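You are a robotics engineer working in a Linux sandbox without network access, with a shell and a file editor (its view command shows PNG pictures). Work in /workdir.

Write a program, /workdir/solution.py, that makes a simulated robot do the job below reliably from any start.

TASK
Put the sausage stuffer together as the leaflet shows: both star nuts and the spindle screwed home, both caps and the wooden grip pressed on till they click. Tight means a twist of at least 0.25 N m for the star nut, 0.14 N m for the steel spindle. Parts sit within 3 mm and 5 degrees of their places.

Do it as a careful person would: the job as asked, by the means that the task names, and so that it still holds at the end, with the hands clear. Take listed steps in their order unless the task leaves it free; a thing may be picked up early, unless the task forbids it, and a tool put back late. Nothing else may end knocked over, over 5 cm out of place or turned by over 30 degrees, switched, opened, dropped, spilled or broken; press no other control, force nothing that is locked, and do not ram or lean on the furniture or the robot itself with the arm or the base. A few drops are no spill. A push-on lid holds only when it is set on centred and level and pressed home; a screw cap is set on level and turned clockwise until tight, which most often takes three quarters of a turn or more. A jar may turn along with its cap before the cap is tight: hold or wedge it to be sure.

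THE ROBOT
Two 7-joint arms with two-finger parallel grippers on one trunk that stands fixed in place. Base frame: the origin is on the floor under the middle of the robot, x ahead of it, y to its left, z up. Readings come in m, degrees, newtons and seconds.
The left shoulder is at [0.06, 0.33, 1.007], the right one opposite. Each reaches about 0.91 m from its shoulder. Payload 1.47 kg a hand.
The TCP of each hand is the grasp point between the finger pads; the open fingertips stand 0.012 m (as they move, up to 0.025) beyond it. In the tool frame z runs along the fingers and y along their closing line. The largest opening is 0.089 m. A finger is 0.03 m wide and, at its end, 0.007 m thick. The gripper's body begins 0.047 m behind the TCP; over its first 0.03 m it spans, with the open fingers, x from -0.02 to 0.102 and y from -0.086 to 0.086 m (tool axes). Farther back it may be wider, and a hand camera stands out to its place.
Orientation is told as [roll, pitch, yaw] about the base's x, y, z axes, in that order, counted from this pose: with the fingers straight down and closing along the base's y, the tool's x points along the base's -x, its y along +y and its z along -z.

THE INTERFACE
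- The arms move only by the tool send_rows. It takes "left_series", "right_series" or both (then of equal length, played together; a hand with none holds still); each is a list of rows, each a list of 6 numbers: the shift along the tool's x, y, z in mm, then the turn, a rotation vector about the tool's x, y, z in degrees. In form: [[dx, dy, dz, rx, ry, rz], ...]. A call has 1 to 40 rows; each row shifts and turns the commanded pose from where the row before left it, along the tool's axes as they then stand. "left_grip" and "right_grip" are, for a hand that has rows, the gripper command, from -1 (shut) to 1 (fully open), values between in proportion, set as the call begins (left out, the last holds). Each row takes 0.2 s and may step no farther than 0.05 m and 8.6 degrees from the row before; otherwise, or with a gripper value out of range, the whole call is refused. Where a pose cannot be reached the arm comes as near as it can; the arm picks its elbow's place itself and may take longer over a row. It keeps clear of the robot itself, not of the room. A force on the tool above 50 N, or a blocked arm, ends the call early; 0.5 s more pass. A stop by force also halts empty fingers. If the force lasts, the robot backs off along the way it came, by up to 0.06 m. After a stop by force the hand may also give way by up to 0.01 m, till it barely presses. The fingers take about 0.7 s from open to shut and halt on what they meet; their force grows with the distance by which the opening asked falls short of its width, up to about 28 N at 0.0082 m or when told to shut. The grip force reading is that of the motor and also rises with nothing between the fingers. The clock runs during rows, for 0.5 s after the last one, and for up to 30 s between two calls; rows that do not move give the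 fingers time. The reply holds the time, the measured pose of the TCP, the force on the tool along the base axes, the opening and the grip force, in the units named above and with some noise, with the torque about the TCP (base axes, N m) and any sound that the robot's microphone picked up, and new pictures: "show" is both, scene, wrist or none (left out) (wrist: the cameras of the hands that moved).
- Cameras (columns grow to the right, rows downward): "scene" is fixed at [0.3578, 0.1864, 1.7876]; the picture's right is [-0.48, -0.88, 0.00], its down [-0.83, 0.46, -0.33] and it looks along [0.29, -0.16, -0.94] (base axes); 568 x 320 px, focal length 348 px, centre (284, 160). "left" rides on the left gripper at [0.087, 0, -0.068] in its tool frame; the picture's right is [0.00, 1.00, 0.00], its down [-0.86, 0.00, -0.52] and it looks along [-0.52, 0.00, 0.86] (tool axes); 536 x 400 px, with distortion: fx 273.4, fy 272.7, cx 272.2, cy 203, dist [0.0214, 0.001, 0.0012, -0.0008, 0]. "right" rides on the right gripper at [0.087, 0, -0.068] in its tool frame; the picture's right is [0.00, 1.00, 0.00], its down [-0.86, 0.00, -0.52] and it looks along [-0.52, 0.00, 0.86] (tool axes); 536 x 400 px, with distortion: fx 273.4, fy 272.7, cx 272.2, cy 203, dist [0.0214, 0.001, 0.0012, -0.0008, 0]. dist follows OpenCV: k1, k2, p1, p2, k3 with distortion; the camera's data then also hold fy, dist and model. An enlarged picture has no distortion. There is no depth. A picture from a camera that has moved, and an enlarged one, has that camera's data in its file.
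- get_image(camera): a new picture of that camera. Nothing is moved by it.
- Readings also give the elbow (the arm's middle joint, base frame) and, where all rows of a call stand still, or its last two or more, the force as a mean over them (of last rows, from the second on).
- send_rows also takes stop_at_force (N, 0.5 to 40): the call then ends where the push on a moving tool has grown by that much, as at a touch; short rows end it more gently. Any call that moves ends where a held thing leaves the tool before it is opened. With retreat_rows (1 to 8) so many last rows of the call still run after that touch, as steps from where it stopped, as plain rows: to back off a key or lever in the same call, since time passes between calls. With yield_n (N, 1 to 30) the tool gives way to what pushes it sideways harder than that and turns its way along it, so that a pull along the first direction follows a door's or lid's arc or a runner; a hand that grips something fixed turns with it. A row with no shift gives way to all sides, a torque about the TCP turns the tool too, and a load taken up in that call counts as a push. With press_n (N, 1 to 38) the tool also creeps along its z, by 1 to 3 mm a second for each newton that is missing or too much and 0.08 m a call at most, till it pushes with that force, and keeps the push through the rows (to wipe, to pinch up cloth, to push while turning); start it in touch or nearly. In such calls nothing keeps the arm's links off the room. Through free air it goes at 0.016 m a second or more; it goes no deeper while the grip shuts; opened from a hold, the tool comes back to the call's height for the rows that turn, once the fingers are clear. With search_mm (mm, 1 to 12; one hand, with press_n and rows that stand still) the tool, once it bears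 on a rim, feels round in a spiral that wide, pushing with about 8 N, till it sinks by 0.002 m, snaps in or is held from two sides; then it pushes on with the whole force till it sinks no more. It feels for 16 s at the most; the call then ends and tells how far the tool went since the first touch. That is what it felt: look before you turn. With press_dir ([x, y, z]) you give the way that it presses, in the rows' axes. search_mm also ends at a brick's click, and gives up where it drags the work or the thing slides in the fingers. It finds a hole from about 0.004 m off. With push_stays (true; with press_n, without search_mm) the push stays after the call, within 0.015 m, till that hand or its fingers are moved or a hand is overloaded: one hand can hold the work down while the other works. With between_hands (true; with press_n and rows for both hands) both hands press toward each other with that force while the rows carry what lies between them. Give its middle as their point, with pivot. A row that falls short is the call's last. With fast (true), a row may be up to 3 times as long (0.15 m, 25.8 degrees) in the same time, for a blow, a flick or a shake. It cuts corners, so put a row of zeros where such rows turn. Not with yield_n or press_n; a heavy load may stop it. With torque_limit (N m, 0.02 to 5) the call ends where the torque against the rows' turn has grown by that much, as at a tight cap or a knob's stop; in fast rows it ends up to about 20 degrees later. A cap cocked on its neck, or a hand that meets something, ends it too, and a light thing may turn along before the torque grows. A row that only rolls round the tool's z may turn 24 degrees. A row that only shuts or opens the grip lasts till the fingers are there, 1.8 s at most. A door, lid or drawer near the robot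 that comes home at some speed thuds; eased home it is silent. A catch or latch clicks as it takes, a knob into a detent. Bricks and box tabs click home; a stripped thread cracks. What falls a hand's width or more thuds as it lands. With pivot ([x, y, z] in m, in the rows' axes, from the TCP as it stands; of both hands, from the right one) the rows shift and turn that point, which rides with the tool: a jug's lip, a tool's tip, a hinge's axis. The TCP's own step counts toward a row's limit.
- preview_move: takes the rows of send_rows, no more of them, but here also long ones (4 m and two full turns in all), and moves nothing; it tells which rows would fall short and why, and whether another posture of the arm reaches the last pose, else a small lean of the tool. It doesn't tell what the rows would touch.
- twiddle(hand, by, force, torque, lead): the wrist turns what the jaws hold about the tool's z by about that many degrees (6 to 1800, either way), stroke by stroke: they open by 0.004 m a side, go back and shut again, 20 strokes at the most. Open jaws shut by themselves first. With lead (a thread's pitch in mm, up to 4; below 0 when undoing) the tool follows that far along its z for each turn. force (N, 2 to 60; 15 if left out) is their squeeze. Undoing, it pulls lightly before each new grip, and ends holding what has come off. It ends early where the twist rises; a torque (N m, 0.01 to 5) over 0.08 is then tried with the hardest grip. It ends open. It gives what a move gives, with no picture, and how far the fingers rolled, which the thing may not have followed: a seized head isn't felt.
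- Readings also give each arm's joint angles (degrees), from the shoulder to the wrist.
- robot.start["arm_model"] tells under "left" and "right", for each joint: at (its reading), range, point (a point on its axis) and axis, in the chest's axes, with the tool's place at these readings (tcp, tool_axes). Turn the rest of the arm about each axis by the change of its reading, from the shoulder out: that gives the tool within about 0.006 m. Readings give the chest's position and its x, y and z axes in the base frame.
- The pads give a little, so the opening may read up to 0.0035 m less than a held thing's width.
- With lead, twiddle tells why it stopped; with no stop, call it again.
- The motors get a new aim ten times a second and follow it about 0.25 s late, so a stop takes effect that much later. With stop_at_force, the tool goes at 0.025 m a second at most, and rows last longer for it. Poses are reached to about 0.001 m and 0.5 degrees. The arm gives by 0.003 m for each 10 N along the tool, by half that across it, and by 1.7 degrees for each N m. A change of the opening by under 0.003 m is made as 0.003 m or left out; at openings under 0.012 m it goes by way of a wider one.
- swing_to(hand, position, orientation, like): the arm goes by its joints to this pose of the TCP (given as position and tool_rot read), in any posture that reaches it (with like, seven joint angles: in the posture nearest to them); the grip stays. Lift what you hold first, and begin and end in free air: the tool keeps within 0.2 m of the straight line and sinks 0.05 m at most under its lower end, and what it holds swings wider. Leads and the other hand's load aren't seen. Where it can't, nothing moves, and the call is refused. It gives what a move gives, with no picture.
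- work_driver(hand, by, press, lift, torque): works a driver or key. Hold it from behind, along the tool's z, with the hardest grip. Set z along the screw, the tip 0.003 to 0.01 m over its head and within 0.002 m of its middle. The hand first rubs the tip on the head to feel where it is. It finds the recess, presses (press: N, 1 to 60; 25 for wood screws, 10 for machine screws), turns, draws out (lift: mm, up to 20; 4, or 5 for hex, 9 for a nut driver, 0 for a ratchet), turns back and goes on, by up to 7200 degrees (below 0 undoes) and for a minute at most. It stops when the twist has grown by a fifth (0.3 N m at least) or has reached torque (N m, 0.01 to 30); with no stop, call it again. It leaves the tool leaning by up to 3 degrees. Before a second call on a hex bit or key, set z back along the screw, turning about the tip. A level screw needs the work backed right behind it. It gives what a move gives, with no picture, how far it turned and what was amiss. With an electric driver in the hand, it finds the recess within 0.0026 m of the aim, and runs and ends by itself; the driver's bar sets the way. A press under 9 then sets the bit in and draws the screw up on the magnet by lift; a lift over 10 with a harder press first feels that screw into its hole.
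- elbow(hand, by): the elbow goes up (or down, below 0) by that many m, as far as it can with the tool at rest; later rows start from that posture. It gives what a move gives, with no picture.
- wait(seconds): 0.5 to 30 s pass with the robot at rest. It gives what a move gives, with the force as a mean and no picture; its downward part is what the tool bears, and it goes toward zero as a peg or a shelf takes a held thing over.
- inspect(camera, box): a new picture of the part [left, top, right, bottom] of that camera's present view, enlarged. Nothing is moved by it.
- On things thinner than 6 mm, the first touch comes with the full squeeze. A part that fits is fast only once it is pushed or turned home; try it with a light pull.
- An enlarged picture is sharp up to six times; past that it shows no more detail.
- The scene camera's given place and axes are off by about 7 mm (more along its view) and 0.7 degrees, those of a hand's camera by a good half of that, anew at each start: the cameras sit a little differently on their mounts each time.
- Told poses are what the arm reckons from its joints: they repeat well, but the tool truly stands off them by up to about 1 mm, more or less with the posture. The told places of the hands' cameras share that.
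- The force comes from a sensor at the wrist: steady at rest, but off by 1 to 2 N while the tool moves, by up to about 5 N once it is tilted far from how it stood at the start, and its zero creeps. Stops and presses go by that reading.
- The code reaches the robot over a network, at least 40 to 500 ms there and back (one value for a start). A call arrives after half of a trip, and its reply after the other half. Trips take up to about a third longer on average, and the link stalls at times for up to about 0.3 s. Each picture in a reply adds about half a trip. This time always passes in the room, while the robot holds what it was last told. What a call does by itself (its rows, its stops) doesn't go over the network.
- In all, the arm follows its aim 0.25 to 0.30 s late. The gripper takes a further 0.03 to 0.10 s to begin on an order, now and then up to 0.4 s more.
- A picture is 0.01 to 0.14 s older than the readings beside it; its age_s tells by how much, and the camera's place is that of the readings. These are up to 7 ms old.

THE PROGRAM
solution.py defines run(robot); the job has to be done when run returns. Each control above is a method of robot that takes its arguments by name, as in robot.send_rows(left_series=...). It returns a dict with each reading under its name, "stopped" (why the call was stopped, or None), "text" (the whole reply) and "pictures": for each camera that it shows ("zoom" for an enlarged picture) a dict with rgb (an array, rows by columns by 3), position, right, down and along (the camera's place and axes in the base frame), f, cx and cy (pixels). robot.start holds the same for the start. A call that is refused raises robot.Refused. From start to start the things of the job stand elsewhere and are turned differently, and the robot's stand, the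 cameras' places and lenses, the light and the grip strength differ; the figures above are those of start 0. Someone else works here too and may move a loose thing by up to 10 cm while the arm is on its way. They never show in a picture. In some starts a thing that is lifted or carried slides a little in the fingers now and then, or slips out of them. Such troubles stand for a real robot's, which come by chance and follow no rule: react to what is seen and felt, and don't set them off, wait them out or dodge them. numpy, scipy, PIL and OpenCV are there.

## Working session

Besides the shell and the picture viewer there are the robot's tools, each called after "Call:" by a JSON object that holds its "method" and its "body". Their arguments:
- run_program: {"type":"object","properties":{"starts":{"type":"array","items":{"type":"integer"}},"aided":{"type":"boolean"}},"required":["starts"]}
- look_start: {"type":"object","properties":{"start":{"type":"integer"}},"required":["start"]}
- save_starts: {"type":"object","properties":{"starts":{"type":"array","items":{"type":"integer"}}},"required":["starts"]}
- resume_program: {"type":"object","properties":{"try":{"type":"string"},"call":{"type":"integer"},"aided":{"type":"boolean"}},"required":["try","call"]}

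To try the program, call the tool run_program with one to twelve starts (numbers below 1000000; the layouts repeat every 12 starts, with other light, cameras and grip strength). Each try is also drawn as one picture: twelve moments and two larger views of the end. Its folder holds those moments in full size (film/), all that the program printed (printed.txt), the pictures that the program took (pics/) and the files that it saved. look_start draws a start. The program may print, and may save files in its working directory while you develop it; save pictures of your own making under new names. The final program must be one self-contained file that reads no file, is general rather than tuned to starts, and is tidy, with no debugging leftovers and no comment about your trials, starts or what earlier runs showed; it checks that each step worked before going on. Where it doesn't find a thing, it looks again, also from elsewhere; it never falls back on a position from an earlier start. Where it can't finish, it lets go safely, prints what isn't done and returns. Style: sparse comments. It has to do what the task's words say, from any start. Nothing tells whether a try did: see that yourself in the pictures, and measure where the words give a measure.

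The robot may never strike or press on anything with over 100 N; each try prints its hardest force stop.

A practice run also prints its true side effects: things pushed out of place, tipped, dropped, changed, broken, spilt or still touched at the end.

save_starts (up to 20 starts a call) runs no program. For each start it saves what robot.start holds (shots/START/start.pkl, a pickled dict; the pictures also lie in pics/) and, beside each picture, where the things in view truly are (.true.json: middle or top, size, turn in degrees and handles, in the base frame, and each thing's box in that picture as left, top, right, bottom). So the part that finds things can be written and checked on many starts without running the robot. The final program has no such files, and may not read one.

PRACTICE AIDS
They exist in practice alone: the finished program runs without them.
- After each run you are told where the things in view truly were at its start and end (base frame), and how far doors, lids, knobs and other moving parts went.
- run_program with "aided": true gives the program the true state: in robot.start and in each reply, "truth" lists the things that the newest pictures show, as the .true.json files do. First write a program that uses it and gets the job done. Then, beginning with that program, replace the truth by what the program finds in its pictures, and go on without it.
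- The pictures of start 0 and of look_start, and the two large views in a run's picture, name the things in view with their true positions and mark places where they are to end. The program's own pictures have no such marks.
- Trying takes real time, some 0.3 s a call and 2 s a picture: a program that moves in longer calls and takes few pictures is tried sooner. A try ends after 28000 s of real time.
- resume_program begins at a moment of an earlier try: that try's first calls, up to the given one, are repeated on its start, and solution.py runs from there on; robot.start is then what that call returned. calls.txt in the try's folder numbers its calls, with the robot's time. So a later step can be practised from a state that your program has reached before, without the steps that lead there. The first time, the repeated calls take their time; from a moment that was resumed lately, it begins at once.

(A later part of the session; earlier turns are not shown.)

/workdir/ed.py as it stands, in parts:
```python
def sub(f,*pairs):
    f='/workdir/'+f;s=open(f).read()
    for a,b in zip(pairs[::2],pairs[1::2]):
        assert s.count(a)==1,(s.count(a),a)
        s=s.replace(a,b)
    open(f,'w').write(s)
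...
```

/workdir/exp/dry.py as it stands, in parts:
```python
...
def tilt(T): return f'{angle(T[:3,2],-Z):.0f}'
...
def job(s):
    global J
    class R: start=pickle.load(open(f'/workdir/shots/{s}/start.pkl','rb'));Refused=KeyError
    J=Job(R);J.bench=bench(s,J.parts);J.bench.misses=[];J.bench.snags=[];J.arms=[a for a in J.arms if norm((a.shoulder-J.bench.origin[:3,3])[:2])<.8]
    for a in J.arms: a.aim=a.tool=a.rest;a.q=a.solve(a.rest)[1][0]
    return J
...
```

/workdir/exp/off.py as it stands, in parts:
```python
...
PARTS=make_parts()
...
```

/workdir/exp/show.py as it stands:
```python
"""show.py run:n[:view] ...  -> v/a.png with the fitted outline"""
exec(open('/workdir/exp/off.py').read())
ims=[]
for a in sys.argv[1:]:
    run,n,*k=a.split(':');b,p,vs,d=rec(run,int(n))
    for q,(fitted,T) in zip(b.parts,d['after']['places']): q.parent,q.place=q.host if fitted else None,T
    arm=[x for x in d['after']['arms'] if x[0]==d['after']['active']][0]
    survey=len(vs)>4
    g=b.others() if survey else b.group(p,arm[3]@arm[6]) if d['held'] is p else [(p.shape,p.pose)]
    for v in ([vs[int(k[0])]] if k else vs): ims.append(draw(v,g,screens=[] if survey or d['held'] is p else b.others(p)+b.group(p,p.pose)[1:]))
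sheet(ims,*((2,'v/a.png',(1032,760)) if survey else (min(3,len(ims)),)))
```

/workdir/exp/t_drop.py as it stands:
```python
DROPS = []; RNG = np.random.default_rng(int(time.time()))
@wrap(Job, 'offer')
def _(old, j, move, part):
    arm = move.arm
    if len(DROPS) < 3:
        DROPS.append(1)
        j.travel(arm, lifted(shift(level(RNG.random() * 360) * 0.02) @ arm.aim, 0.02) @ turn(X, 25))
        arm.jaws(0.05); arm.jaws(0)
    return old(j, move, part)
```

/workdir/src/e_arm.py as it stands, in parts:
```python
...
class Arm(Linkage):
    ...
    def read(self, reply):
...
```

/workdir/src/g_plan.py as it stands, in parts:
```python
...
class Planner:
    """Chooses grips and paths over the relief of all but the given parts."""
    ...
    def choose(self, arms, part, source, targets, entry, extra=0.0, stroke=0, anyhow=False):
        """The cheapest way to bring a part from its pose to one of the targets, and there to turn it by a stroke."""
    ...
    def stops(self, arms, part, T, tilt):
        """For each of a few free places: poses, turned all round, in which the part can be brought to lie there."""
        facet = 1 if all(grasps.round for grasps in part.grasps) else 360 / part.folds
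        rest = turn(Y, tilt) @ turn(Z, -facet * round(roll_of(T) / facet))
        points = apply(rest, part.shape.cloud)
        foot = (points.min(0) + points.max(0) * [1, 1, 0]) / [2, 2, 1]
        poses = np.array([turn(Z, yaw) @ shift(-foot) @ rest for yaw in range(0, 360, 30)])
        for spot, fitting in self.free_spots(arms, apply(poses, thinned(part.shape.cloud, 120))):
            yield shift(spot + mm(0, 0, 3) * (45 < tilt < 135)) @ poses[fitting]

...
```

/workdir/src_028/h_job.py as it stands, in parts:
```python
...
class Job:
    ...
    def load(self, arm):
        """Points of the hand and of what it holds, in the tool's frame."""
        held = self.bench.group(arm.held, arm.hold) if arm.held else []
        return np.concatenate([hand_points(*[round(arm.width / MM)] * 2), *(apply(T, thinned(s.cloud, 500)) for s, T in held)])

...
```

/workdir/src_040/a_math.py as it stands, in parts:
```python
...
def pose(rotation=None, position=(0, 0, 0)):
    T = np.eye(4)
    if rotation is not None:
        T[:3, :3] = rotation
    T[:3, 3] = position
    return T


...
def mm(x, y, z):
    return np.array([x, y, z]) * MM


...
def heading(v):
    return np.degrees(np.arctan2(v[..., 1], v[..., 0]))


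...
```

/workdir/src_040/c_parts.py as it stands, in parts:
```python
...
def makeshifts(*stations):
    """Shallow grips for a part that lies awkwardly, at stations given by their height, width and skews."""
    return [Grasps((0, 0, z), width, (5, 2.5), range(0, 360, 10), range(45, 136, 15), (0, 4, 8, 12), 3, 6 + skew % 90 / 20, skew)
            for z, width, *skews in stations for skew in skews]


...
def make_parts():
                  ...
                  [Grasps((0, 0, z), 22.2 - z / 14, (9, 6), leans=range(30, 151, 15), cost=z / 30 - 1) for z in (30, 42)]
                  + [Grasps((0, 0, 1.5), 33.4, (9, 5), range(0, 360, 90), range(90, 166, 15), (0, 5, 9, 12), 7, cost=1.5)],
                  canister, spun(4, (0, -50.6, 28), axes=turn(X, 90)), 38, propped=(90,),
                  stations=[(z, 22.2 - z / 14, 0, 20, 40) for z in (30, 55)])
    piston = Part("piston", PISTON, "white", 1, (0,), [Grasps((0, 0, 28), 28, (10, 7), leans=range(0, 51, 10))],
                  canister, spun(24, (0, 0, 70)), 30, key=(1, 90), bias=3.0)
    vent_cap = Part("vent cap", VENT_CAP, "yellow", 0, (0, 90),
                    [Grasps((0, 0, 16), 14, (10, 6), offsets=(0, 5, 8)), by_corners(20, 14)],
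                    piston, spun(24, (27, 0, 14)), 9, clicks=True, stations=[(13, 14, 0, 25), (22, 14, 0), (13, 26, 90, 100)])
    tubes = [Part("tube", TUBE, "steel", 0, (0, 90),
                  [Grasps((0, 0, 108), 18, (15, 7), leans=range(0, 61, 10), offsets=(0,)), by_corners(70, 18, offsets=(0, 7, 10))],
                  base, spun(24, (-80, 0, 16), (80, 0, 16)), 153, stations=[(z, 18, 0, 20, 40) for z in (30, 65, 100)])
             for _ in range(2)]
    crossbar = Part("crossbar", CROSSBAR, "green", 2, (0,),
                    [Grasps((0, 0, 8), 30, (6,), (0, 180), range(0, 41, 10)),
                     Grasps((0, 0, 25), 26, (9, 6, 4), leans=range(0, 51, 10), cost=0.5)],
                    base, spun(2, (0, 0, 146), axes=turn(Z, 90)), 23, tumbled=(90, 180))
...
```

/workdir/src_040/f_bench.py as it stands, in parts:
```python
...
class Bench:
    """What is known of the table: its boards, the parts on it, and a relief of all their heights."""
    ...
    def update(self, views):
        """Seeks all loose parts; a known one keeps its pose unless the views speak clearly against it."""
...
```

```bash
cd /workdir && cut -c1-200 runs/041*/out.txt
```

```text
 let_go 124 1 
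mount right [-2.1 -1.4  5.7] [ 3.7 -3.5 -2.6] 0.91
mount left [ 0.1 -6.1 -5.5] [-2.4 -3.1  7.7] 0.82
survey r1 missing [] off []
== ck 163 fit vent cap [284s]
  see piston r2 0.69 0.69 [ 0.9 -0.8  0.1] err [-0.2 -0.7  0. ] tilt 0.0/0 yaw 70.1/71
 pick piston left cost 0.0 tilt 0 call 169
  see piston r3 0.57 0.57 [ 0.2  0.2 -0. ] err [-0.1 -0.7  0. ] tilt 0.0/0 yaw 70.4/71
  hold r4 0.56 w28.0 [ 0.3 -0.1  0.3] [ 0.1 -0.   0.2] err [-0.  -0.1  0.1] tilt 0.2/0 yaw 70.3/71
  hold r5 0.56 w28.0 [ 0.1  0.1 -0.2] [ 0.   0.1 -0.1] err [ 0.1 -0.3  0.5] tilt 0.1/0 yaw 0.1/1
 set_down 183 6 
  see piston r6 0.74 0.74 [-0.2 -0.5 -0. ] err [-0.2 -0.6 -0. ] tilt 0.0/0 yaw 0.3/0
  see vent cap r7 0.71 0.71 [-0.2 -0.1  0. ] err [0.1 0.6 0. ] tilt 0.0/0 yaw 2.7/-88
 pick vent cap right cost 3.7 tilt 15 call 202
  see vent cap r8 0.68 0.56 [ 0.1  0.  -0. ] err [0.  0.5 0. ] tilt 0.0/0 yaw 5.7/-88
  hold r9 0.67 w14.1 [0.2 0.1 0.1] [0.  0.6 0.2] err [ 0.2  0.4 -0.9] tilt 0.5/0 yaw 5.5/-88
  hold r10 0.69 w14.1 [ 0.1 -0.  -0.1] [ 0.2 -0.1  0.1] err [-0.6  0.2 -0.5] tilt 0.0/0 yaw 90.0/-3
 set_down 216 6 
  see vent cap r11 0.82 0.82 [ 0.2 -0.6 -0. ] err [ 0.3  0.5 -0. ] tilt 0.0/0 yaw 95.7/-3
 pick vent cap left cost 1.4 tilt 0 call 228
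  see vent cap r12 0.66 0.64 [-0.2 -0.1 -0. ] err [-0.  -0.5 -0. ] tilt 0.0/0 yaw 97.1/-3
  hold r13 0.72 w13.6 [ 0.2 -0.   0.4] [-0.  -0.2 -0. ] err [-0.3 -0.2 -0.9] tilt 0.1/0 yaw 97.0/-3
TROUBLE the vent cap slipped out of the fingers read:841 < run:868 < jaws:902 < fit:1926
== ck 247 trouble [469s]
 let_go 247 2 
 swing right 258 1 True
mount right [-2.1 -1.4  5.7] [ 3.7 -3.5 -2.6] 0.91
mount left [ 0.1 -6.1 -5.5] [-2.4 -3.1  7.7] 0.81
survey r14 missing [] off []
== ck 290 fit vent cap [549s]
  see piston r15 0.69 0.69 [-0.4 -0.1 -0.2] err [-0.6 -0.6 -0.2] tilt 0.0/0 yaw 0.2/0
  see vent cap r16 0.73 0.73 [ 0.7 -1.2 -0. ] err [ 0.  -0.  -0.1] tilt 90.0/90 yaw -2.0/-2
 pick vent cap left cost 73.3 tilt 0 call 302
  see vent cap r17 0.63 0.63 [ 0.1 -0.  -0. ] err [-0.1 -0.5 -0.1] tilt 90.0/90 yaw -2.0/-2
  hold r18 0.61 w13.6 [-0.   0.   0.7] [0.  0.4 0. ] err [-0.7 -0.5  0.1] tilt 90.5/90 yaw -26.8/-2
  hold r19 0.68 w13.6 [-1.   0.   0.9] [ 0.  -0.6  0. ] err [-1.  -0.7 -0.9] tilt 89.4/89 yaw 149.4/120
 set_down 316 6 
  see vent cap r20 0.81 0.81 [ 1.7  0.9 -2.9] err [0.8 1.  0.1] tilt 90.0/90 yaw 120.2/120
 pick vent cap right cost 71.3 tilt 0 call 330
  see vent cap r21 0.77 0.73 [ 0.1 -0.1 -0. ] err [0.4 0.8 0.1] tilt 90.0/90 yaw 120.4/120
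  hold r22 0.82 w13.6 [-0.5  0.1  0.2] [-0.   0.5 -0.2] err [ 0.3 -0.1 -0.1] tilt 90.4/90 yaw 87.8/120
  hold r23 0.79 w13.6 [-0.2  0.   0.1] [-0.  -0.4 -0. ] err [0.3 0.5 0.2] tilt 89.6/90 yaw 169.5/150
 set_down 344 6 
  see vent cap r24 0.82 0.82 [ 1.  -0.3 -2.9] err [ 1.  -0.1  0.1] tilt 90.0/90 yaw 149.8/150
 pick vent cap right cost 71.3 tilt 0 call 356
  see vent cap r25 0.75 0.75 [-0.   0.1 -0. ] err [0.6 0.1 0.1] tilt 90.0/90 yaw 150.1/150
  hold r26 0.80 w13.6 [-0.6  0.1  0.1] [-0.   0.  -0.1] err [ 0.3  0.4 -0.2] tilt 90.0/90 yaw 139.2/150
  hold r27 0.80 w13.6 [ 0.   0.  -0.1] [-0. -0. -0.] err [ 0.4  0.1 -0.3] tilt 90.0/90 yaw 148.5/150
 set_down 370 6 
  see vent cap r28 0.81 0.81 [ 0.9  0.1 -2.9] err [-0.   0.3  0.1] tilt 90.0/90 yaw 149.6/150
TROUBLE no hand reaches the vent cap hover:1676 < straddle:1684 < pick:1698 < fit:1925
== ck 382 trouble [837s]
 let_go 382 1 
mount right [-2.1 -1.4  5.7] [ 3.7 -3.5 -2.6] 0.89
mount left [ 0.1 -6.1 -5.5] [-2.4 -3.1  7.7] 0.82
survey r29 missing [] off []
== ck 420 fit vent cap [889s]
  see piston r30 0.70 0.70 [ 0.1 -0.2  0.1] err [-0.4 -0.8 -0.1] tilt 0.0/0 yaw 0.2/0
 swing right 431 1 True
  see vent cap r31 0.80 0.80 [ 0.  -0.3 -0. ] err [-0.   0.1  0. ] tilt 90.0/90 yaw 149.7/150
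 pick vent cap right cost 71.3 tilt 0 call 435
  see vent cap r32 0.75 0.75 [ 0.  -0.1 -0. ] err [-0.3  0.2  0. ] tilt 90.0/90 yaw 150.3/150
  hold r33 0.78 w13.6 [-0.7  0.1  0.5] [0.  0.8 0.5] err [ 0.3  0.2 -0.4] tilt 90.8/91 yaw 78.6/149
  hold r34 0.79 w13.6 [ 0.1  0.  -0.3] [-0.  -0.1 -0.1] err [-0.3  0.1  0.6] tilt 90.1/90 yaw 13.0/150
 set_down 449 6 
  see vent cap r35 0.81 0.81 [ 0.8  0.  -2.9] err [1.  0.2 0.1] tilt 90.0/90 yaw 150.2/150
 pick vent cap right cost 71.3 tilt 0 call 461
  see vent cap r36 0.75 0.75 [-0.1 -0.1 -0. ] err [0.6 0.  0.1] tilt 90.0/90 yaw 150.6/150
  hold r37 0.77 w13.6 [-0.1  0.  -0.3] [-0.  -0.  -0.1] err [-0.2  0.3  0.6] tilt 89.9/90 yaw -139.6/151
  hold r38 0.78 w13.6 [ 0.   0.1 -0.1] [ 0.  -0.2 -0.3] err [-0.2  0.5 -0.1] tilt 89.8/90 yaw -163.9/150
 set_down 475 6 
  see vent cap r39 0.81 0.81 [ 0.8 -0.3 -2.9] err [ 0.8 -0.   0.1] tilt 90.0/90 yaw -30.0/149
 pick vent cap right cost 71.3 tilt 0 call 487
  see vent cap r40 0.75 0.75 [ 0.1  0.  -0. ] err [0.5 0.1 0.1] tilt 90.0/90 yaw -31.8/149
  hold r41 0.80 w13.1 [-0.9  0.1  0.6] [-0.  -0.1  0. ] err [ 0.1 -0.2 -0.3] tilt 89.9/90 yaw -73.0/149
  hold r42 0.80 w13.1 [-0.   0.  -0.1] [-0.  -0.1 -0. ] err [ 0.2  0.1 -0.3] tilt 89.9/90 yaw -59.3/150
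 set_down 501 6 
  see vent cap r43 0.81 0.81 [ 0.8  0.5 -3. ] err [0.8 0.7 0. ] tilt 90.0/90 yaw 149.2/150
TROUBLE no hand reaches the vent cap hover:1676 < straddle:1684 < pick:1698 < fit:1925
== ck 513 trouble [1111s]
 let_go 513 1 
mount right [-2.1 -1.4  5.7] [ 3.7 -3.5 -2.6] 0.92
mount left [ 0.1 -6.1 -5.5] [-2.4 -3.1  7.7] 0.79
survey r44 missing [] off []
== ck 551 fit vent cap [1158s]
  see piston r45 0.72 0.72 [ 0.1  0.1 -0. ] err [-0.3 -0.7 -0.1] tilt 0.0/0 yaw 0.2/0
  see vent cap r46 0.82 0.82 [0.  0.2 0. ] err [0.8 0.9 0.1] tilt 90.0/90 yaw -29.8/150
 pick vent cap right cost 71.3 tilt 0 call 564
  see vent cap r47 0.74 0.74 [ 0.1  0.1 -0. ] err [0.3 0.7 0. ] tilt 90.0/90 yaw -30.3/150
  hold r48 0.73 w13.6 [0.2 0.1 0.7] [ 0.   0.1 -0.1] err [ 0.5 -0.5 -0.2] tilt 90.0/90 yaw -34.6/150
  hold r49 0.74 w13.6 [ 0. -0. -0.] [ 0.  -0.   0.1] err [ 0.4  0.5 -0.2] tilt 89.8/90 yaw -145.5/150
 set_down 578 6 
  see vent cap r50 0.82 0.82 [ 0.9  0.3 -2.9] err [0.9 0.5 0.1] tilt 90.0/90 yaw 149.7/150
 pick vent cap right cost 71.3 tilt 0 call 590
  see vent cap r51 0.75 0.74 [-0.1 -0.  -0. ] err [0.4 0.4 0.1] tilt 90.0/90 yaw 149.8/150
  hold r52 0.76 w13.6 [-0.2  0.1  0.7] [-0.   0.1 -0.2] err [0.4 0.4 0.2] tilt 90.1/90 yaw 129.6/150
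  hold r53 0.75 w13.6 [-0.1 -0.   0.1] [-0. -0. -0.] err [0.3 0.5 0.1] tilt 90.1/90 yaw 134.4/149
 set_down 604 6 
  see vent cap r54 0.81 0.81 [ 1.3 -0.2 -3. ] err [0.4 0.  0. ] tilt 90.0/90 yaw 149.4/150
 pick vent cap right cost 71.3 tilt 0 call 616
  see vent cap r55 0.75 0.74 [ 0.   0.1 -0. ] err [ 0.1 -0.   0. ] tilt 90.0/90 yaw 151.2/150
  hold r56 0.77 w13.6 [-0.   0.1  0.1] [-0.   0.4 -0.4] err [0.2 0.6 0.7] tilt 90.3/90 yaw 94.1/150
  hold r57 0.78 w13.6 [-0.3 -0.   0.2] [-0.  -0.2  0. ] err [-0.1 -0.4  0.3] tilt 89.8/90 yaw -115.7/150
 set_down 630 6 
  see vent cap r58 0.82 0.82 [ 1.   0.2 -2.9] err [1.  0.4 0.1] tilt 90.0/90 yaw 149.6/150
TROUBLE no hand reaches the vent cap hover:1676 < straddle:1684 < pick:1698 < fit:1925
== ck 642 trouble [1391s]
 let_go 642 1 
 swing right 656 1 True
mount right [-2.1 -1.4  5.7] [ 3.7 -3.5 -2.6] 0.90
mount left [ 0.1 -6.1 -5.5] [-2.4 -3.1  7.7] 0.82
survey r59 missing [] off []
== ck 682 fit vent cap [1439s]
  see piston r60 0.72 0.72 [ 0.3 -0.6  0.2] err [-0.  -1.2  0.1] tilt 0.0/0 yaw 0.2/0
  see vent cap r61 0.82 0.82 [-0.2  0.1  0. ] err [0.8 0.5 0.1] tilt 90.0/90 yaw -30.2/150
 pick vent cap right cost 71.4 tilt 0 call 695
  see vent cap r62 0.75 0.75 [ 0.1 -0.1 -0. ] err [0.4 0.6 0.1] tilt 90.0/90 yaw -30.9/150
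  hold r63 0.77 w13.6 [-0.2  0.1  0.3] [-0.   0.1 -0. ] err [-0.2  0.6  0.3] tilt 90.2/90 yaw -12.0/149
  hold r64 0.79 w13.6 [ 0.  -0.  -0.1] [-0.  -0.2 -0.1] err [0.4 0.6 0.3] tilt 89.7/90 yaw -46.7/150
 set_down 709 6 
  see vent cap r65 0.82 0.82 [ 1.3 -0.2 -2.9] err [0.3 0.  0.1] tilt 90.0/90 yaw -30.0/150
 pick vent cap right cost 71.4 tilt 0 call 721
  see vent cap r66 0.76 0.76 [ 0.1 -0.   0. ] err [-0.1 -0.1  0.1] tilt 90.0/90 yaw -30.3/150
  hold r67 0.76 w14.1 [-0.1  0.1  0.2] [-0.1  0.1 -0.3] err [ 0.6  0.1 -0.2] tilt 90.1/90 yaw -27.1/150
  hold r68 0.78 w14.1 [-0.2  0.   0.1] [-0.  -0.1 -0. ] err [0.3 0.3 0.1] tilt 89.8/90 yaw -39.4/150
 set_down 735 6 
  see vent cap r69 0.82 0.82 [-0.2  0.8 -2.9] err [ 0.8 -0.   0.1] tilt 90.0/90 yaw -30.1/150
 pick vent cap right cost 71.4 tilt 0 call 747
  see vent cap r70 0.74 0.74 [-0.1  0.2 -0. ] err [0.6 0.  0.1] tilt 90.0/90 yaw -30.4/150
  hold r71 0.71 w14.1 [0.3 0.2 0.2] [ 0.   0.1 -0.1] err [ 0.5  0.1 -0.1] tilt 90.1/90 yaw -24.8/149
  hold r72 0.73 w14.1 [-0.   0.2 -0. ] [-0.1 -0.3 -0.7] err [0.1 0.1 0.4] tilt 89.8/90 yaw -37.7/150
 set_down 761 6 
  see vent cap r73 0.82 0.82 [ 1.2 -0.2 -2.9] err [1.  0.1 0.1] tilt 90.0/90 yaw -31.1/149
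TROUBLE no hand reaches the vent cap hover:1676 < straddle:1684 < pick:1698 < fit:1925
== ck 773 trouble [1663s]
 let_go 773 1 
mount right [-2.1 -1.4  5.7] [ 3.7 -3.5 -2.6] 0.91
 swing left 800 1 True
mount left [ 0.1 -6.1 -5.5] [-2.4 -3.1  7.7] 0.81
survey r74 missing [] off []
== ck 813 fit vent cap [1709s]
  see piston r75 0.70 0.70 [-0.7  0.7 -0.3] err [-0.7 -0.6 -0.2] tilt 0.0/0 yaw 0.2/0
  see vent cap r76 0.81 0.81 [-0.3  0.2  0. ] err [0.8 0.2 0.1] tilt 90.0/90 yaw -31.1/149
 pick vent cap right cost 71.4 tilt 0 call 826
  see vent cap r77 0.74 0.74 [-0.1 -0.   0. ] err [ 0.5 -0.   0.1] tilt 90.0/90 yaw -31.4/149
  hold r78 0.69 w13.6 [0.3 0.1 0.4] [-0.   0.3 -0.3] err [0.1 0.3 0.1] tilt 90.3/90 yaw -19.2/148
  hold r79 0.74 w13.6 [-0.1  0.   0.1] [-0.  -0.3  0. ] err [-0.2 -0.4  0.2] tilt 89.8/90 yaw -42.3/150
 set_down 840 6 
  see vent cap r80 0.82 0.82 [ 0.4  0.6 -2.9] err [0.5 0.8 0.1] tilt 90.0/90 yaw -30.1/150
 pick vent cap right cost 71.4 tilt 0 call 852
  see vent cap r81 0.76 0.75 [-0. -0. -0.] err [0.2 0.7 0.1] tilt 90.0/90 yaw -30.4/150
  hold r82 0.78 w14.1 [-0.4  0.1  0.6] [-0.   0.7  0.2] err [0.3 0.4 0.5] tilt 90.7/91 yaw -2.6/149
  hold r83 0.76 w14.1 [-0.2  0.1  0.2] [-0.  -0.2 -0.3] err [ 0.5 -0.  -0.3] tilt 89.9/90 yaw -35.1/150
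 set_down 866 6 
  see vent cap r84 0.80 0.80 [ 0.5  0.4 -2.9] err [0.6 0.5 0.1] tilt 90.0/91 yaw -29.7/149
 pick vent cap right cost 71.4 tilt 0 call 878
  see vent cap r85 0.71 0.69 [-0.  -0.1 -0. ] err [0.1 0.5 0.1] tilt 90.0/91 yaw -29.5/149
  hold r86 0.77 w13.6 [-0.3  0.1  0.2] [-0.   1.4 -0.1] err [0.1 0.  0.3] tilt 91.3/91 yaw 12.8/148
  hold r87 0.77 w13.6 [ 0.1 -0.  -0.1] [0.1 0.  0. ] err [0.3 0.3 0.4] tilt 90.1/90 yaw -23.0/150
 set_down 892 6 
  see vent cap r88 0.81 0.81 [-0.5 -1.3 -2.9] err [ 0.5 -0.1  0.1] tilt 90.0/91 yaw -29.9/149
TROUBLE no hand reaches the vent cap hover:1676 < straddle:1684 < pick:1698 < fit:1925
== ck 904 trouble [1961s]
 let_go 904 1 
LEFT ['vent cap', 'piston', 'tube', 'tube', 'crossbar', 'star nut', 'star nut', 'spindle', 'handwheel', 'red cap', 'wooden grip']
end call 906 [1971s, cpu 439s, 446 MB]
```

```bash
cd /workdir; export OMP_NUM_THREADS=1 OPENBLAS_NUM_THREADS=1; cat exp/why4.py; (PART=3 timeout 200 python3 exp/mc.py 0 20 > /tmp/m1.txt & PART=3 timeout 200 python3 exp/mc.py 20 40 > /tmp/m2.txt; wait); grep "tilt 9" /tmp/m1.txt /tmp/m2.txt -h | cut -c1-220
```

```text
"""why4.py run ck partindex"""
__name__='x';exec(open('/workdir/exp/dry.py').read())
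run,ck,i=sys.argv[1],sys.argv[2],int(sys.argv[3]);s=int(run.split('start')[1])%12;job(s);p=J.parts[i]
d=pickle.load(open(f'/workdir/runs/{run}/ck{ck}.pkl','rb'));J.bench=Bench(d['bench']['origin'],J.parts);vars(J.bench).update(d['bench'])
for q,(f,T),q.upset in zip(J.parts,d['places'],d['upset']): q.parent,q.place=q.host if f else None,T
pl=Planner(J.bench,p);print(p.name,p.pose[:3,3]*1e3,p.pose[:3,2],'roll',roll_of(p.pose))
cloud=apply(p.pose,p.shape.cloud)
for a in J.arms:
  for g in p.grasps+makeshifts(*p.stations):
    tools=p.pose@turn(Z,roll_of(p.pose)*g.round)@g.poses;tools=tools[(np.abs(tools[:,2,1])<.72)&(tools[:,2,2]<.1)]
    hand=hand_points(g.width,g.opening);pk=pl.cost(a,tools,hand,.04);u=np.flatnonzero(np.isfinite(pk))
    st=np.concatenate([a.solve(t)[0] for t in batches(tools,200)]);r=np.isfinite(st)
    ok=[k for k in u if pl.fits(cloud,g,tools[k])]
    print(a.side,f'w{g.width:.1f} span{g.span:.0f} reach',r.sum(),'pick',len(u),'fits',len(ok),'least sunk',np.sort(pl.sunk(pl.layers[0],apply(tools[r],hand)))[:4]*1e3 if r.any() else '',[(round(angle(tools[k][:3,2],-Z)),round(pk[k],1)) for k in ok][:5])
t=time.time();r=pl.relay(J.arms,p,lambda s:0.);print(r.cost,time.time()-t)
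0 L10 drop [ 91. 127. 727.] tilt 90 to 63 |vent l0.0 t0 set0 l31.2 t45 w14s25 set45 r8.7 t45 in45 17s
3 L9 drop [ -95. -331.  735.] tilt 90 to 56 |vent l0.0 t0 set0 r71.5 t0 l13.9 t30 w14s0 set60 swing l1.4 t0 in0 (32s) 32s
4 L8 drop [-119.   99.  727.] tilt 90 to 63 |vent l0.0 t0 set0 l19.3 t0 r8.8 t45 swing in45 (28s) 28s
6 L5 drop [-91.  63. 727.] tilt 90 to 164 |vent r0.0 t0 set0 r71.4 t0 r13.5 t30 w14s0 set60 r1.4 t0 in0 20s
9 L5 drop [ 47. 112. 727.] tilt 90 to 55 |vent r0.0 t0 set0 r74.3 t15 set15 r13.5 t30 w14s0 set60 r1.4 t0 in0 14s
10 L9 drop [-49. 218. 735.] tilt 90 to 109 |vent l0.0 t0 set0 l71.3 t0 r13.6 t30 w14s0 set60 l1.4 t0 in0 (26s) 26s
11 L1 drop [  14. -241.  735.] tilt 90 to 46 |vent l0.0 t0 set0 !!no hand reaches the vent cap 9s
20 L10 drop [  28. -124.  727.] tilt 90 to -5 |vent l0.0 t0 set0 !!no hand reaches the vent cap 8s
24 L4 drop [  7. 177. 735.] tilt 90 to -143 |vent l0.0 t0 set0 l71.8 t0 r14.1 t30 w14s0 set60 l1.8 t0 swing in0 24s
25 L6 drop [ 182. -286.  727.] tilt 90 to -79 |vent l0.0 t0 set0 !!no hand reaches the vent cap 5s
26 L10 drop [-10. 267. 735.] tilt 90 to -98 |vent l0.0 t0 set0 l71.3 t0 l14.0 t30 w14s0 set60 swing r1.5 t0 in0 (25s) 25s
27 L0 drop [ 183. -399.  727.] tilt 90 to 109 |vent r0.2 t9 set0 r26.7 t20 w26s0 set20 l9.0 t45 swing in45 17s
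29 L11 drop [ -49. -319.  735.] tilt 90 to 92 |vent swing l1.1 t20 set20 swing l19.8 t0 set0 l8.8 t45 in45 15s
30 L1 drop [-50.  47. 727.] tilt 90 to 39 |vent l0.0 t0 set0 !!no hand reaches the vent cap 8s
31 L6 drop [  28. -367.  735.] tilt 90 to -98 |vent l0.0 t0 set0 r20.8 t0 l9.4 t45 swing in45 18s
32 L10 drop [138. -11. 727.] tilt 90 to -119 |vent l0.0 t0 set0 !!no hand reaches the vent cap 5s
33 L10 drop [-68.  53. 727.] tilt 90 to -165 |vent l0.0 t0 set0 l18.9 t0 r8.7 t45 swing in45 24s
```

```bash
cd /workdir && export OMP_NUM_THREADS=1 OPENBLAS_NUM_THREADS=1; python3 exp/show.py 041:16 041:17 041:18 041:39 041:40
```

```text
(no output)
```

View /workdir/v/a.png

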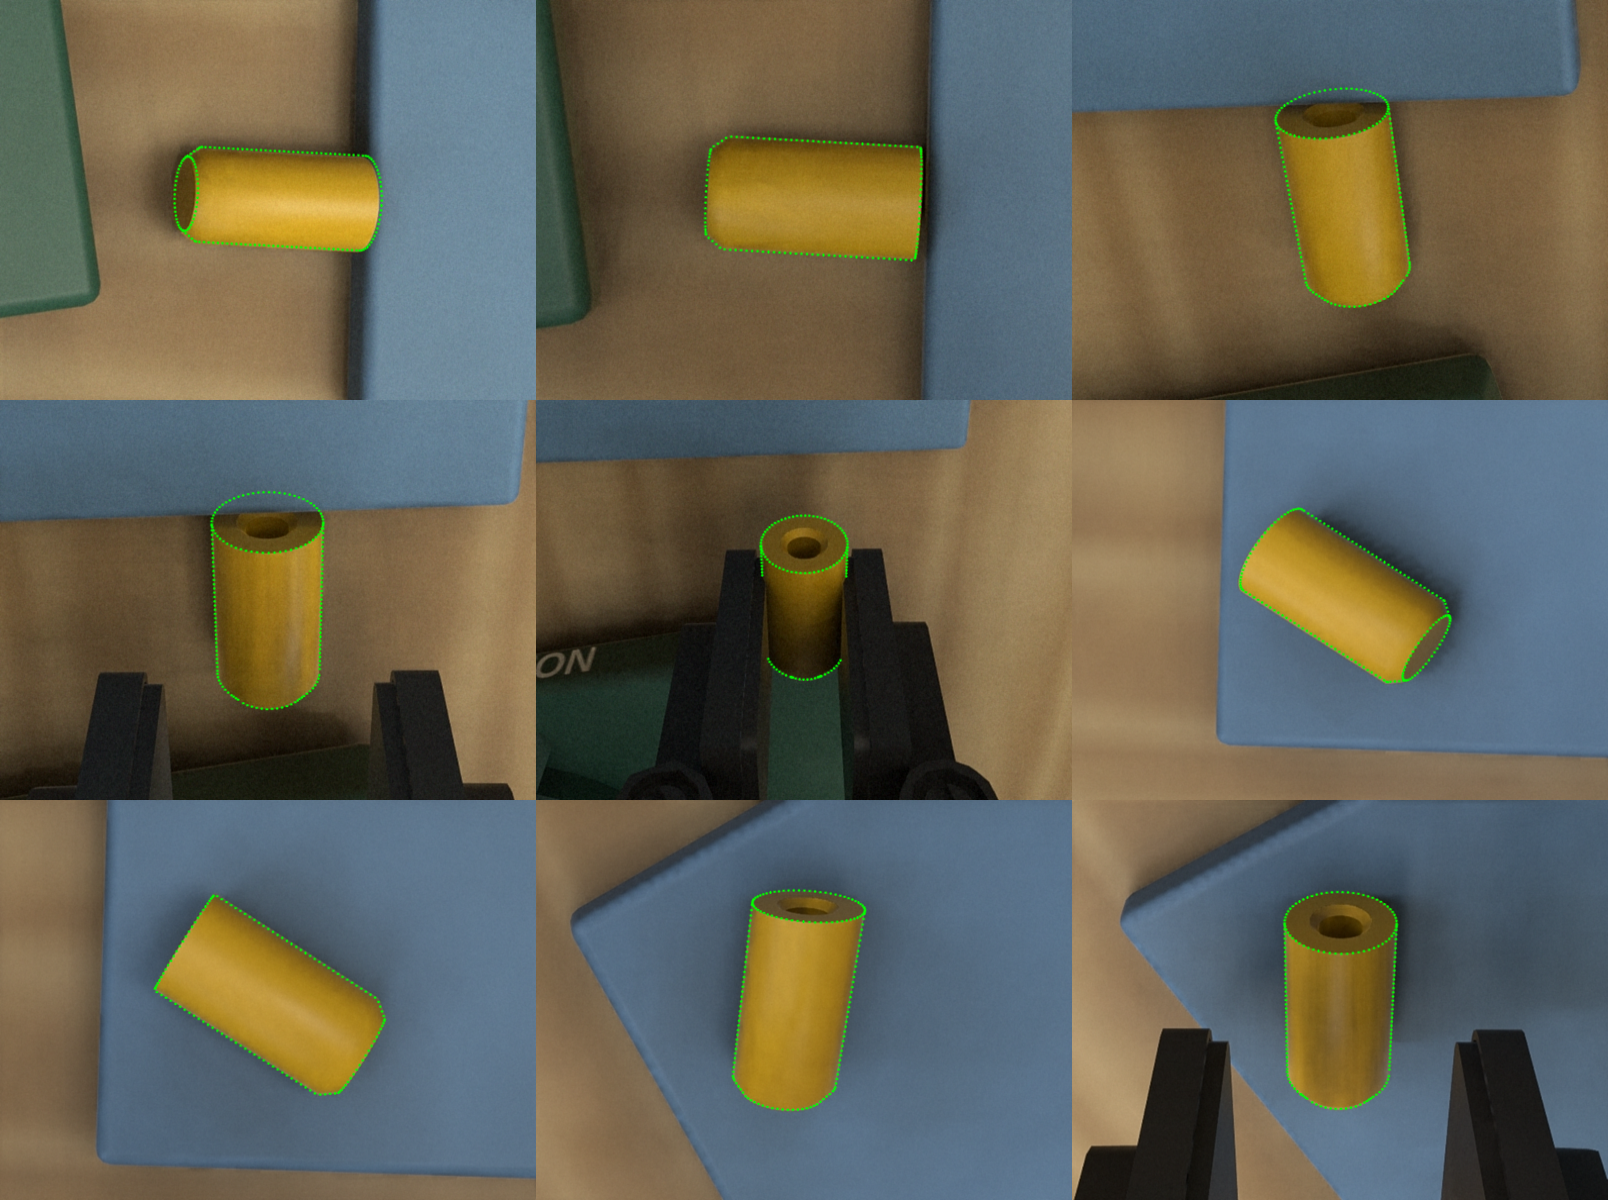

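```bash
cd /workdir && cat > exp/up.py <<'E'
ARGS=__import__('sys').argv[1:];__name__='x';exec(open('/workdir/exp/dry.py').read())
f=glob.glob(f'runs/041*/ck382.pkl')[0];d=pickle.load(open(f,'rb'));job(6)
J.bench=Bench(d['bench']['origin'],J.parts);vars(J.bench).update(d['bench'])
for p,(fitted,T),p.seat,p.upset,p.fast in zip(J.parts,d['places'],d['seat'],d['upset'],d['fast']): p.parent,p.place=p.host if fitted else None,T
p=J.parts[3];pl=Planner(J.bench,p);print(p.pose[:3,3]*1e3,heading(p.pose[:3,2]))
ups=list(pl.stops(J.arms,p,p.pose,0));print('up spots',[u[0][:3,3]*1e3 for u in ups])
ups=np.concatenate(ups)
for stops in pl.stops(J.arms,p,p.pose,90):
    t=time.time();out=[]
    for s in stops:
        m=pl.choose(J.arms,p,s,ups,.02,anyhow=True)
        if m.arm: out.append(f'{heading(s[:3,2]):.0f}:{m.arm.side[0]}{m.cost:.1f}t{tilt(s@m.grasp)}/{tilt(ups[m.index]@m.hold)}#{m.index//12}')
    print(stops[0][:3,3]*1e3,*out,f'{time.time()-t:.0f}s',flush=True)
E
export OMP_NUM_THREADS=1 OPENBLAS_NUM_THREADS=1; timeout 500 python3 exp/up.py
```

```text
[574.5  -40.41 735.05] -120.15839303431314
up spots [array([567.06, -51.82, 728.  ]), array([ 586.  , -186.32,  728.  ]), array([659.32, 386.06, 728.  ]), array([535.32,   7.28, 720.  ]), array([ 634.48, -304.96,  728.  ]), array([604.6 , 204.39, 720.  ])]
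[554.06 -51.82 737.99] 0:r11.3t15/75#4 30:r11.3t15/75#4 120:r9.0t15/75#4 150:r9.0t15/75#4 180:r7.7t15/75#4 -150:l10.6t30/60#3 -120:l10.6t30/60#3 -90:r10.7t30/60#4 -60:r10.7t30/60#4 -30:r10.5t30/60#4 48s
[ 572.99 -186.32  737.99] 60:r10.5t30/60#4 90:r10.5t30/60#4 120:r10.5t30/60#4 150:r10.7t30/60#4 180:l10.6t30/60#3 -150:l11.1t30/60#3 -120:r10.7t30/60#4 -90:r10.5t30/60#4 -60:r10.5t30/60#4 -30:r10.5t30/60#4 35s
[646.32 386.06 737.99] 0:l11.5t15/75#0 30:l11.5t15/75#0 60:l10.6t30/60#3 90:l10.5t30/60#3 120:l10.6t30/60#3 150:l10.8t30/60#3 180:l12.0t30/60#3 -150:l11.4t30/60#3 -120:l11.5t15/75#0 -90:l10.5t30/60#3 -60:l10.6t30/60#3 -30:l11.5t15/75#0 21s
[597.73  -5.52 729.99] 10s
[ 621.48 -304.96  737.99] 0:r11.3t15/75#4 30:r11.3t15/75#4 90:r11.3t15/75#4 120:r10.5t30/60#4 150:r11.1t30/60#4 180:r11.5t30/60#4 -150:r11.2t30/60#4 -120:r10.5t30/60#4 -90:r10.5t30/60#4 -60:r10.5t30/60#4 -30:r10.7t30/60#4 25s
[591.6  204.39 729.99] 60:l10.5t30/60#3 90:l10.6t30/60#3 120:l10.7t30/60#3 150:l11.5t30/60#3 180:r10.6t30/60#4 -150:l10.8t30/60#3 16s
```

```bash
cd /workdir && python3 - <<'E'
from ed import *
sub('src/c_parts.py','(0, 4, 8, 12), 3, 6','(0, 5, 9, 12), 3, 6','(22, 14, 0), (13, 26','(23, 14, 0), (13, 26')
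sub('src/g_plan.py','mm(0, 0, 3) * (45 < tilt < 135))','mm(0, 0, 3) * (45 < tilt < 135 or part.shape.radius < 0.025))')
E
export OMP_NUM_THREADS=1 OPENBLAS_NUM_THREADS=1; (PART=3 timeout 200 python3 exp/mc.py 0,3,4,6,9,10,11,20 > /tmp/m1.txt & (python3 exp/dck.py 041 382 3; python3 exp/dck.py 041 290 3; PART=3 timeout 200 python3 exp/mc.py 24,25,30,32) > /tmp/m2.txt; wait); cat /tmp/m1.txt /tmp/m2.txt | cut -c1-220; cat exp/why3.py; python3 -c "
exec(open('exp/off.py').read());print([(p.name,round(p.shape.radius*1e3,1)) for p in PARTS])"
```

```text
0 L10 drop [ 91. 127. 727.] tilt 90 to 63 |vent l0.0 t0 set0 l29.9 t15 w14s25 !ARM(straddle 92) !ARM(pick 96) set15 r8.7 t45 in45 17s
3 L9 drop [ -95. -331.  735.] tilt 90 to 56 |vent l0.0 t0 set0 r13.8 t30 w14s0 set60 l1.4 t0 in0 12s
4 L8 drop [-119.   99.  727.] tilt 90 to 63 |vent l0.0 t0 set0 l14.1 t30 w14s0 set60 l1.5 t0 in0 9s
6 L5 drop [-91.  63. 727.] tilt 90 to 164 |vent r0.0 t0 set0 r14.1 t30 w14s0 set60 r1.4 t0 in0 8s
9 L5 drop [ 47. 112. 727.] tilt 90 to 55 |vent r0.0 t0 set0 r74.3 t15 set15 r11.1 t30 set60 r1.4 t0 in0 14s
10 L9 drop [-49. 218. 735.] tilt 90 to 109 |vent l0.0 t0 set0 l14.1 t30 w14s0 set60 swing l1.4 t0 in0 14s
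11 L1 drop [  14. -241.  735.] tilt 90 to 46 |vent l0.0 t0 set0 !!no hand reaches the vent cap 8s
20 L10 drop [  28. -124.  727.] tilt 90 to -5 |vent l0.0 t0 set0 !!no hand reaches the vent cap 7s
|vent l14.0 t30 w14s0 set60 l1.4 t0 q[-21.  33.  19. 106. -15.  44.  21.] best [ -2.  31.  -2. 106.   1.  43.  10.] in0
|vent l76.5 t15 !ARM(straddle 75) !ARM(pick 79) set15 r10.1 t15 set75 l1.4 t0 q[ 24.  36. -31. 105.  25.  46.  -5.] best [ -3.  31.  -2. 106.   1.  43.  10.] in0
24 L4 drop [  7. 177. 735.] tilt 90 to -143 |vent l0.0 t0 set0 l15.3 t30 w14s0 set60 swing l1.8 t0 in0 11s
25 L6 drop [ 182. -286.  727.] tilt 90 to -79 |vent l0.0 t0 set0 !!no hand reaches the vent cap 5s
30 L1 drop [-50.  47. 727.] tilt 90 to 39 |vent l0.0 t0 set0 !!no hand reaches the vent cap 8s
32 L10 drop [138. -11. 727.] tilt 90 to -119 |vent l0.0 t0 set0 !!no hand reaches the vent cap 6s
"""why3.py seed... (of mc.py)"""
import sys;seeds=list(map(int,sys.argv[1:]));sys.argv[1:]=['lib'];exec(open('/workdir/exp/mc.py').read())
ims=[]
for seed in seeds:
  s,p,drop=setup(seed)
  if p.name=='vent cap': J.make_steady(p.host)
  pl=Planner(J.bench,p);print('##',seed,p.name,(p.pose[:3,3]*1e3).round(),p.pose[:3,2])
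  cloud=apply(p.pose,p.shape.cloud)
  for a in J.arms:
    for g in p.grasps:
      poses=turn(Z,roll_of(p.pose)*g.round)@g.poses
      hand=hand_points(g.width,g.opening);pk=pl.cost(a,p.pose@poses,hand,.04);u=np.flatnonzero(np.isfinite(pk))
      st,_,fa=a.solve(p.pose@poses);st2=a.solve(lifted(p.pose@poses,.04))[0]
      free=np.concatenate([pl.sunk(pl.layers[0],apply(p.pose@c,hand))<0 for c in batches(poses,200)])
      ok=[k for k in u if pl.fits(cloud,g,p.pose@poses[k])]
      def D(k): G=poses[k];return round(angle(G[:3,2],-Z))
      pc=pl.cost(a,(p.host.pose@p.seats)[:,None]@g.poses[:len(g.poses)//(24 if g.round else 1)],hand,p.entry+.015).min(0)
      print(a.side,'free',free.sum(),'reach',(free&np.isfinite(st)).sum(),(free&np.isfinite(st+st2)).sum(),'pick',len(u),'fits',len(ok),sorted({D(k) for k in ok}),'place',sorted({D(k) for k in np.flatnonzero(np.isfinite(pc))}))
  im=cv2.cvtColor(np.uint8(np.clip(np.sqrt(np.maximum(pl.heights-TABLE,0))*450+40,0,255)),cv2.COLOR_GRAY2BGR);im[J.bench.barred,0]=120;im[J.bench.cells(apply(p.pose,p.shape.dense))]=(0,0,255);im=im[::-1,::-1].copy();cv2.putText(im,str(seed),(10,40),0,1.2,(0,255,0),2);ims.append(im)
sheet(ims,3,size=(528,300))
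[('base', np.float64(151.8)), ('canister', np.float64(84.0)), ('nozzle', np.float64(48.6)), ('vent cap', np.float64(14.8)), ('piston', np.float64(42.3)), ('tube', np.float64(65.6)), ('tube', np.float64(65.6)), ('crossbar', np.float64(99.4)), ('star nut', np.float64(22.2)), ('star nut', np.float64(22.2)), ('spindle', np.float64(55.2)), ('handwheel', np.float64(46.2)), ('red cap', np.float64(14.2)), ('wooden grip', np.float64(21.7))]
```

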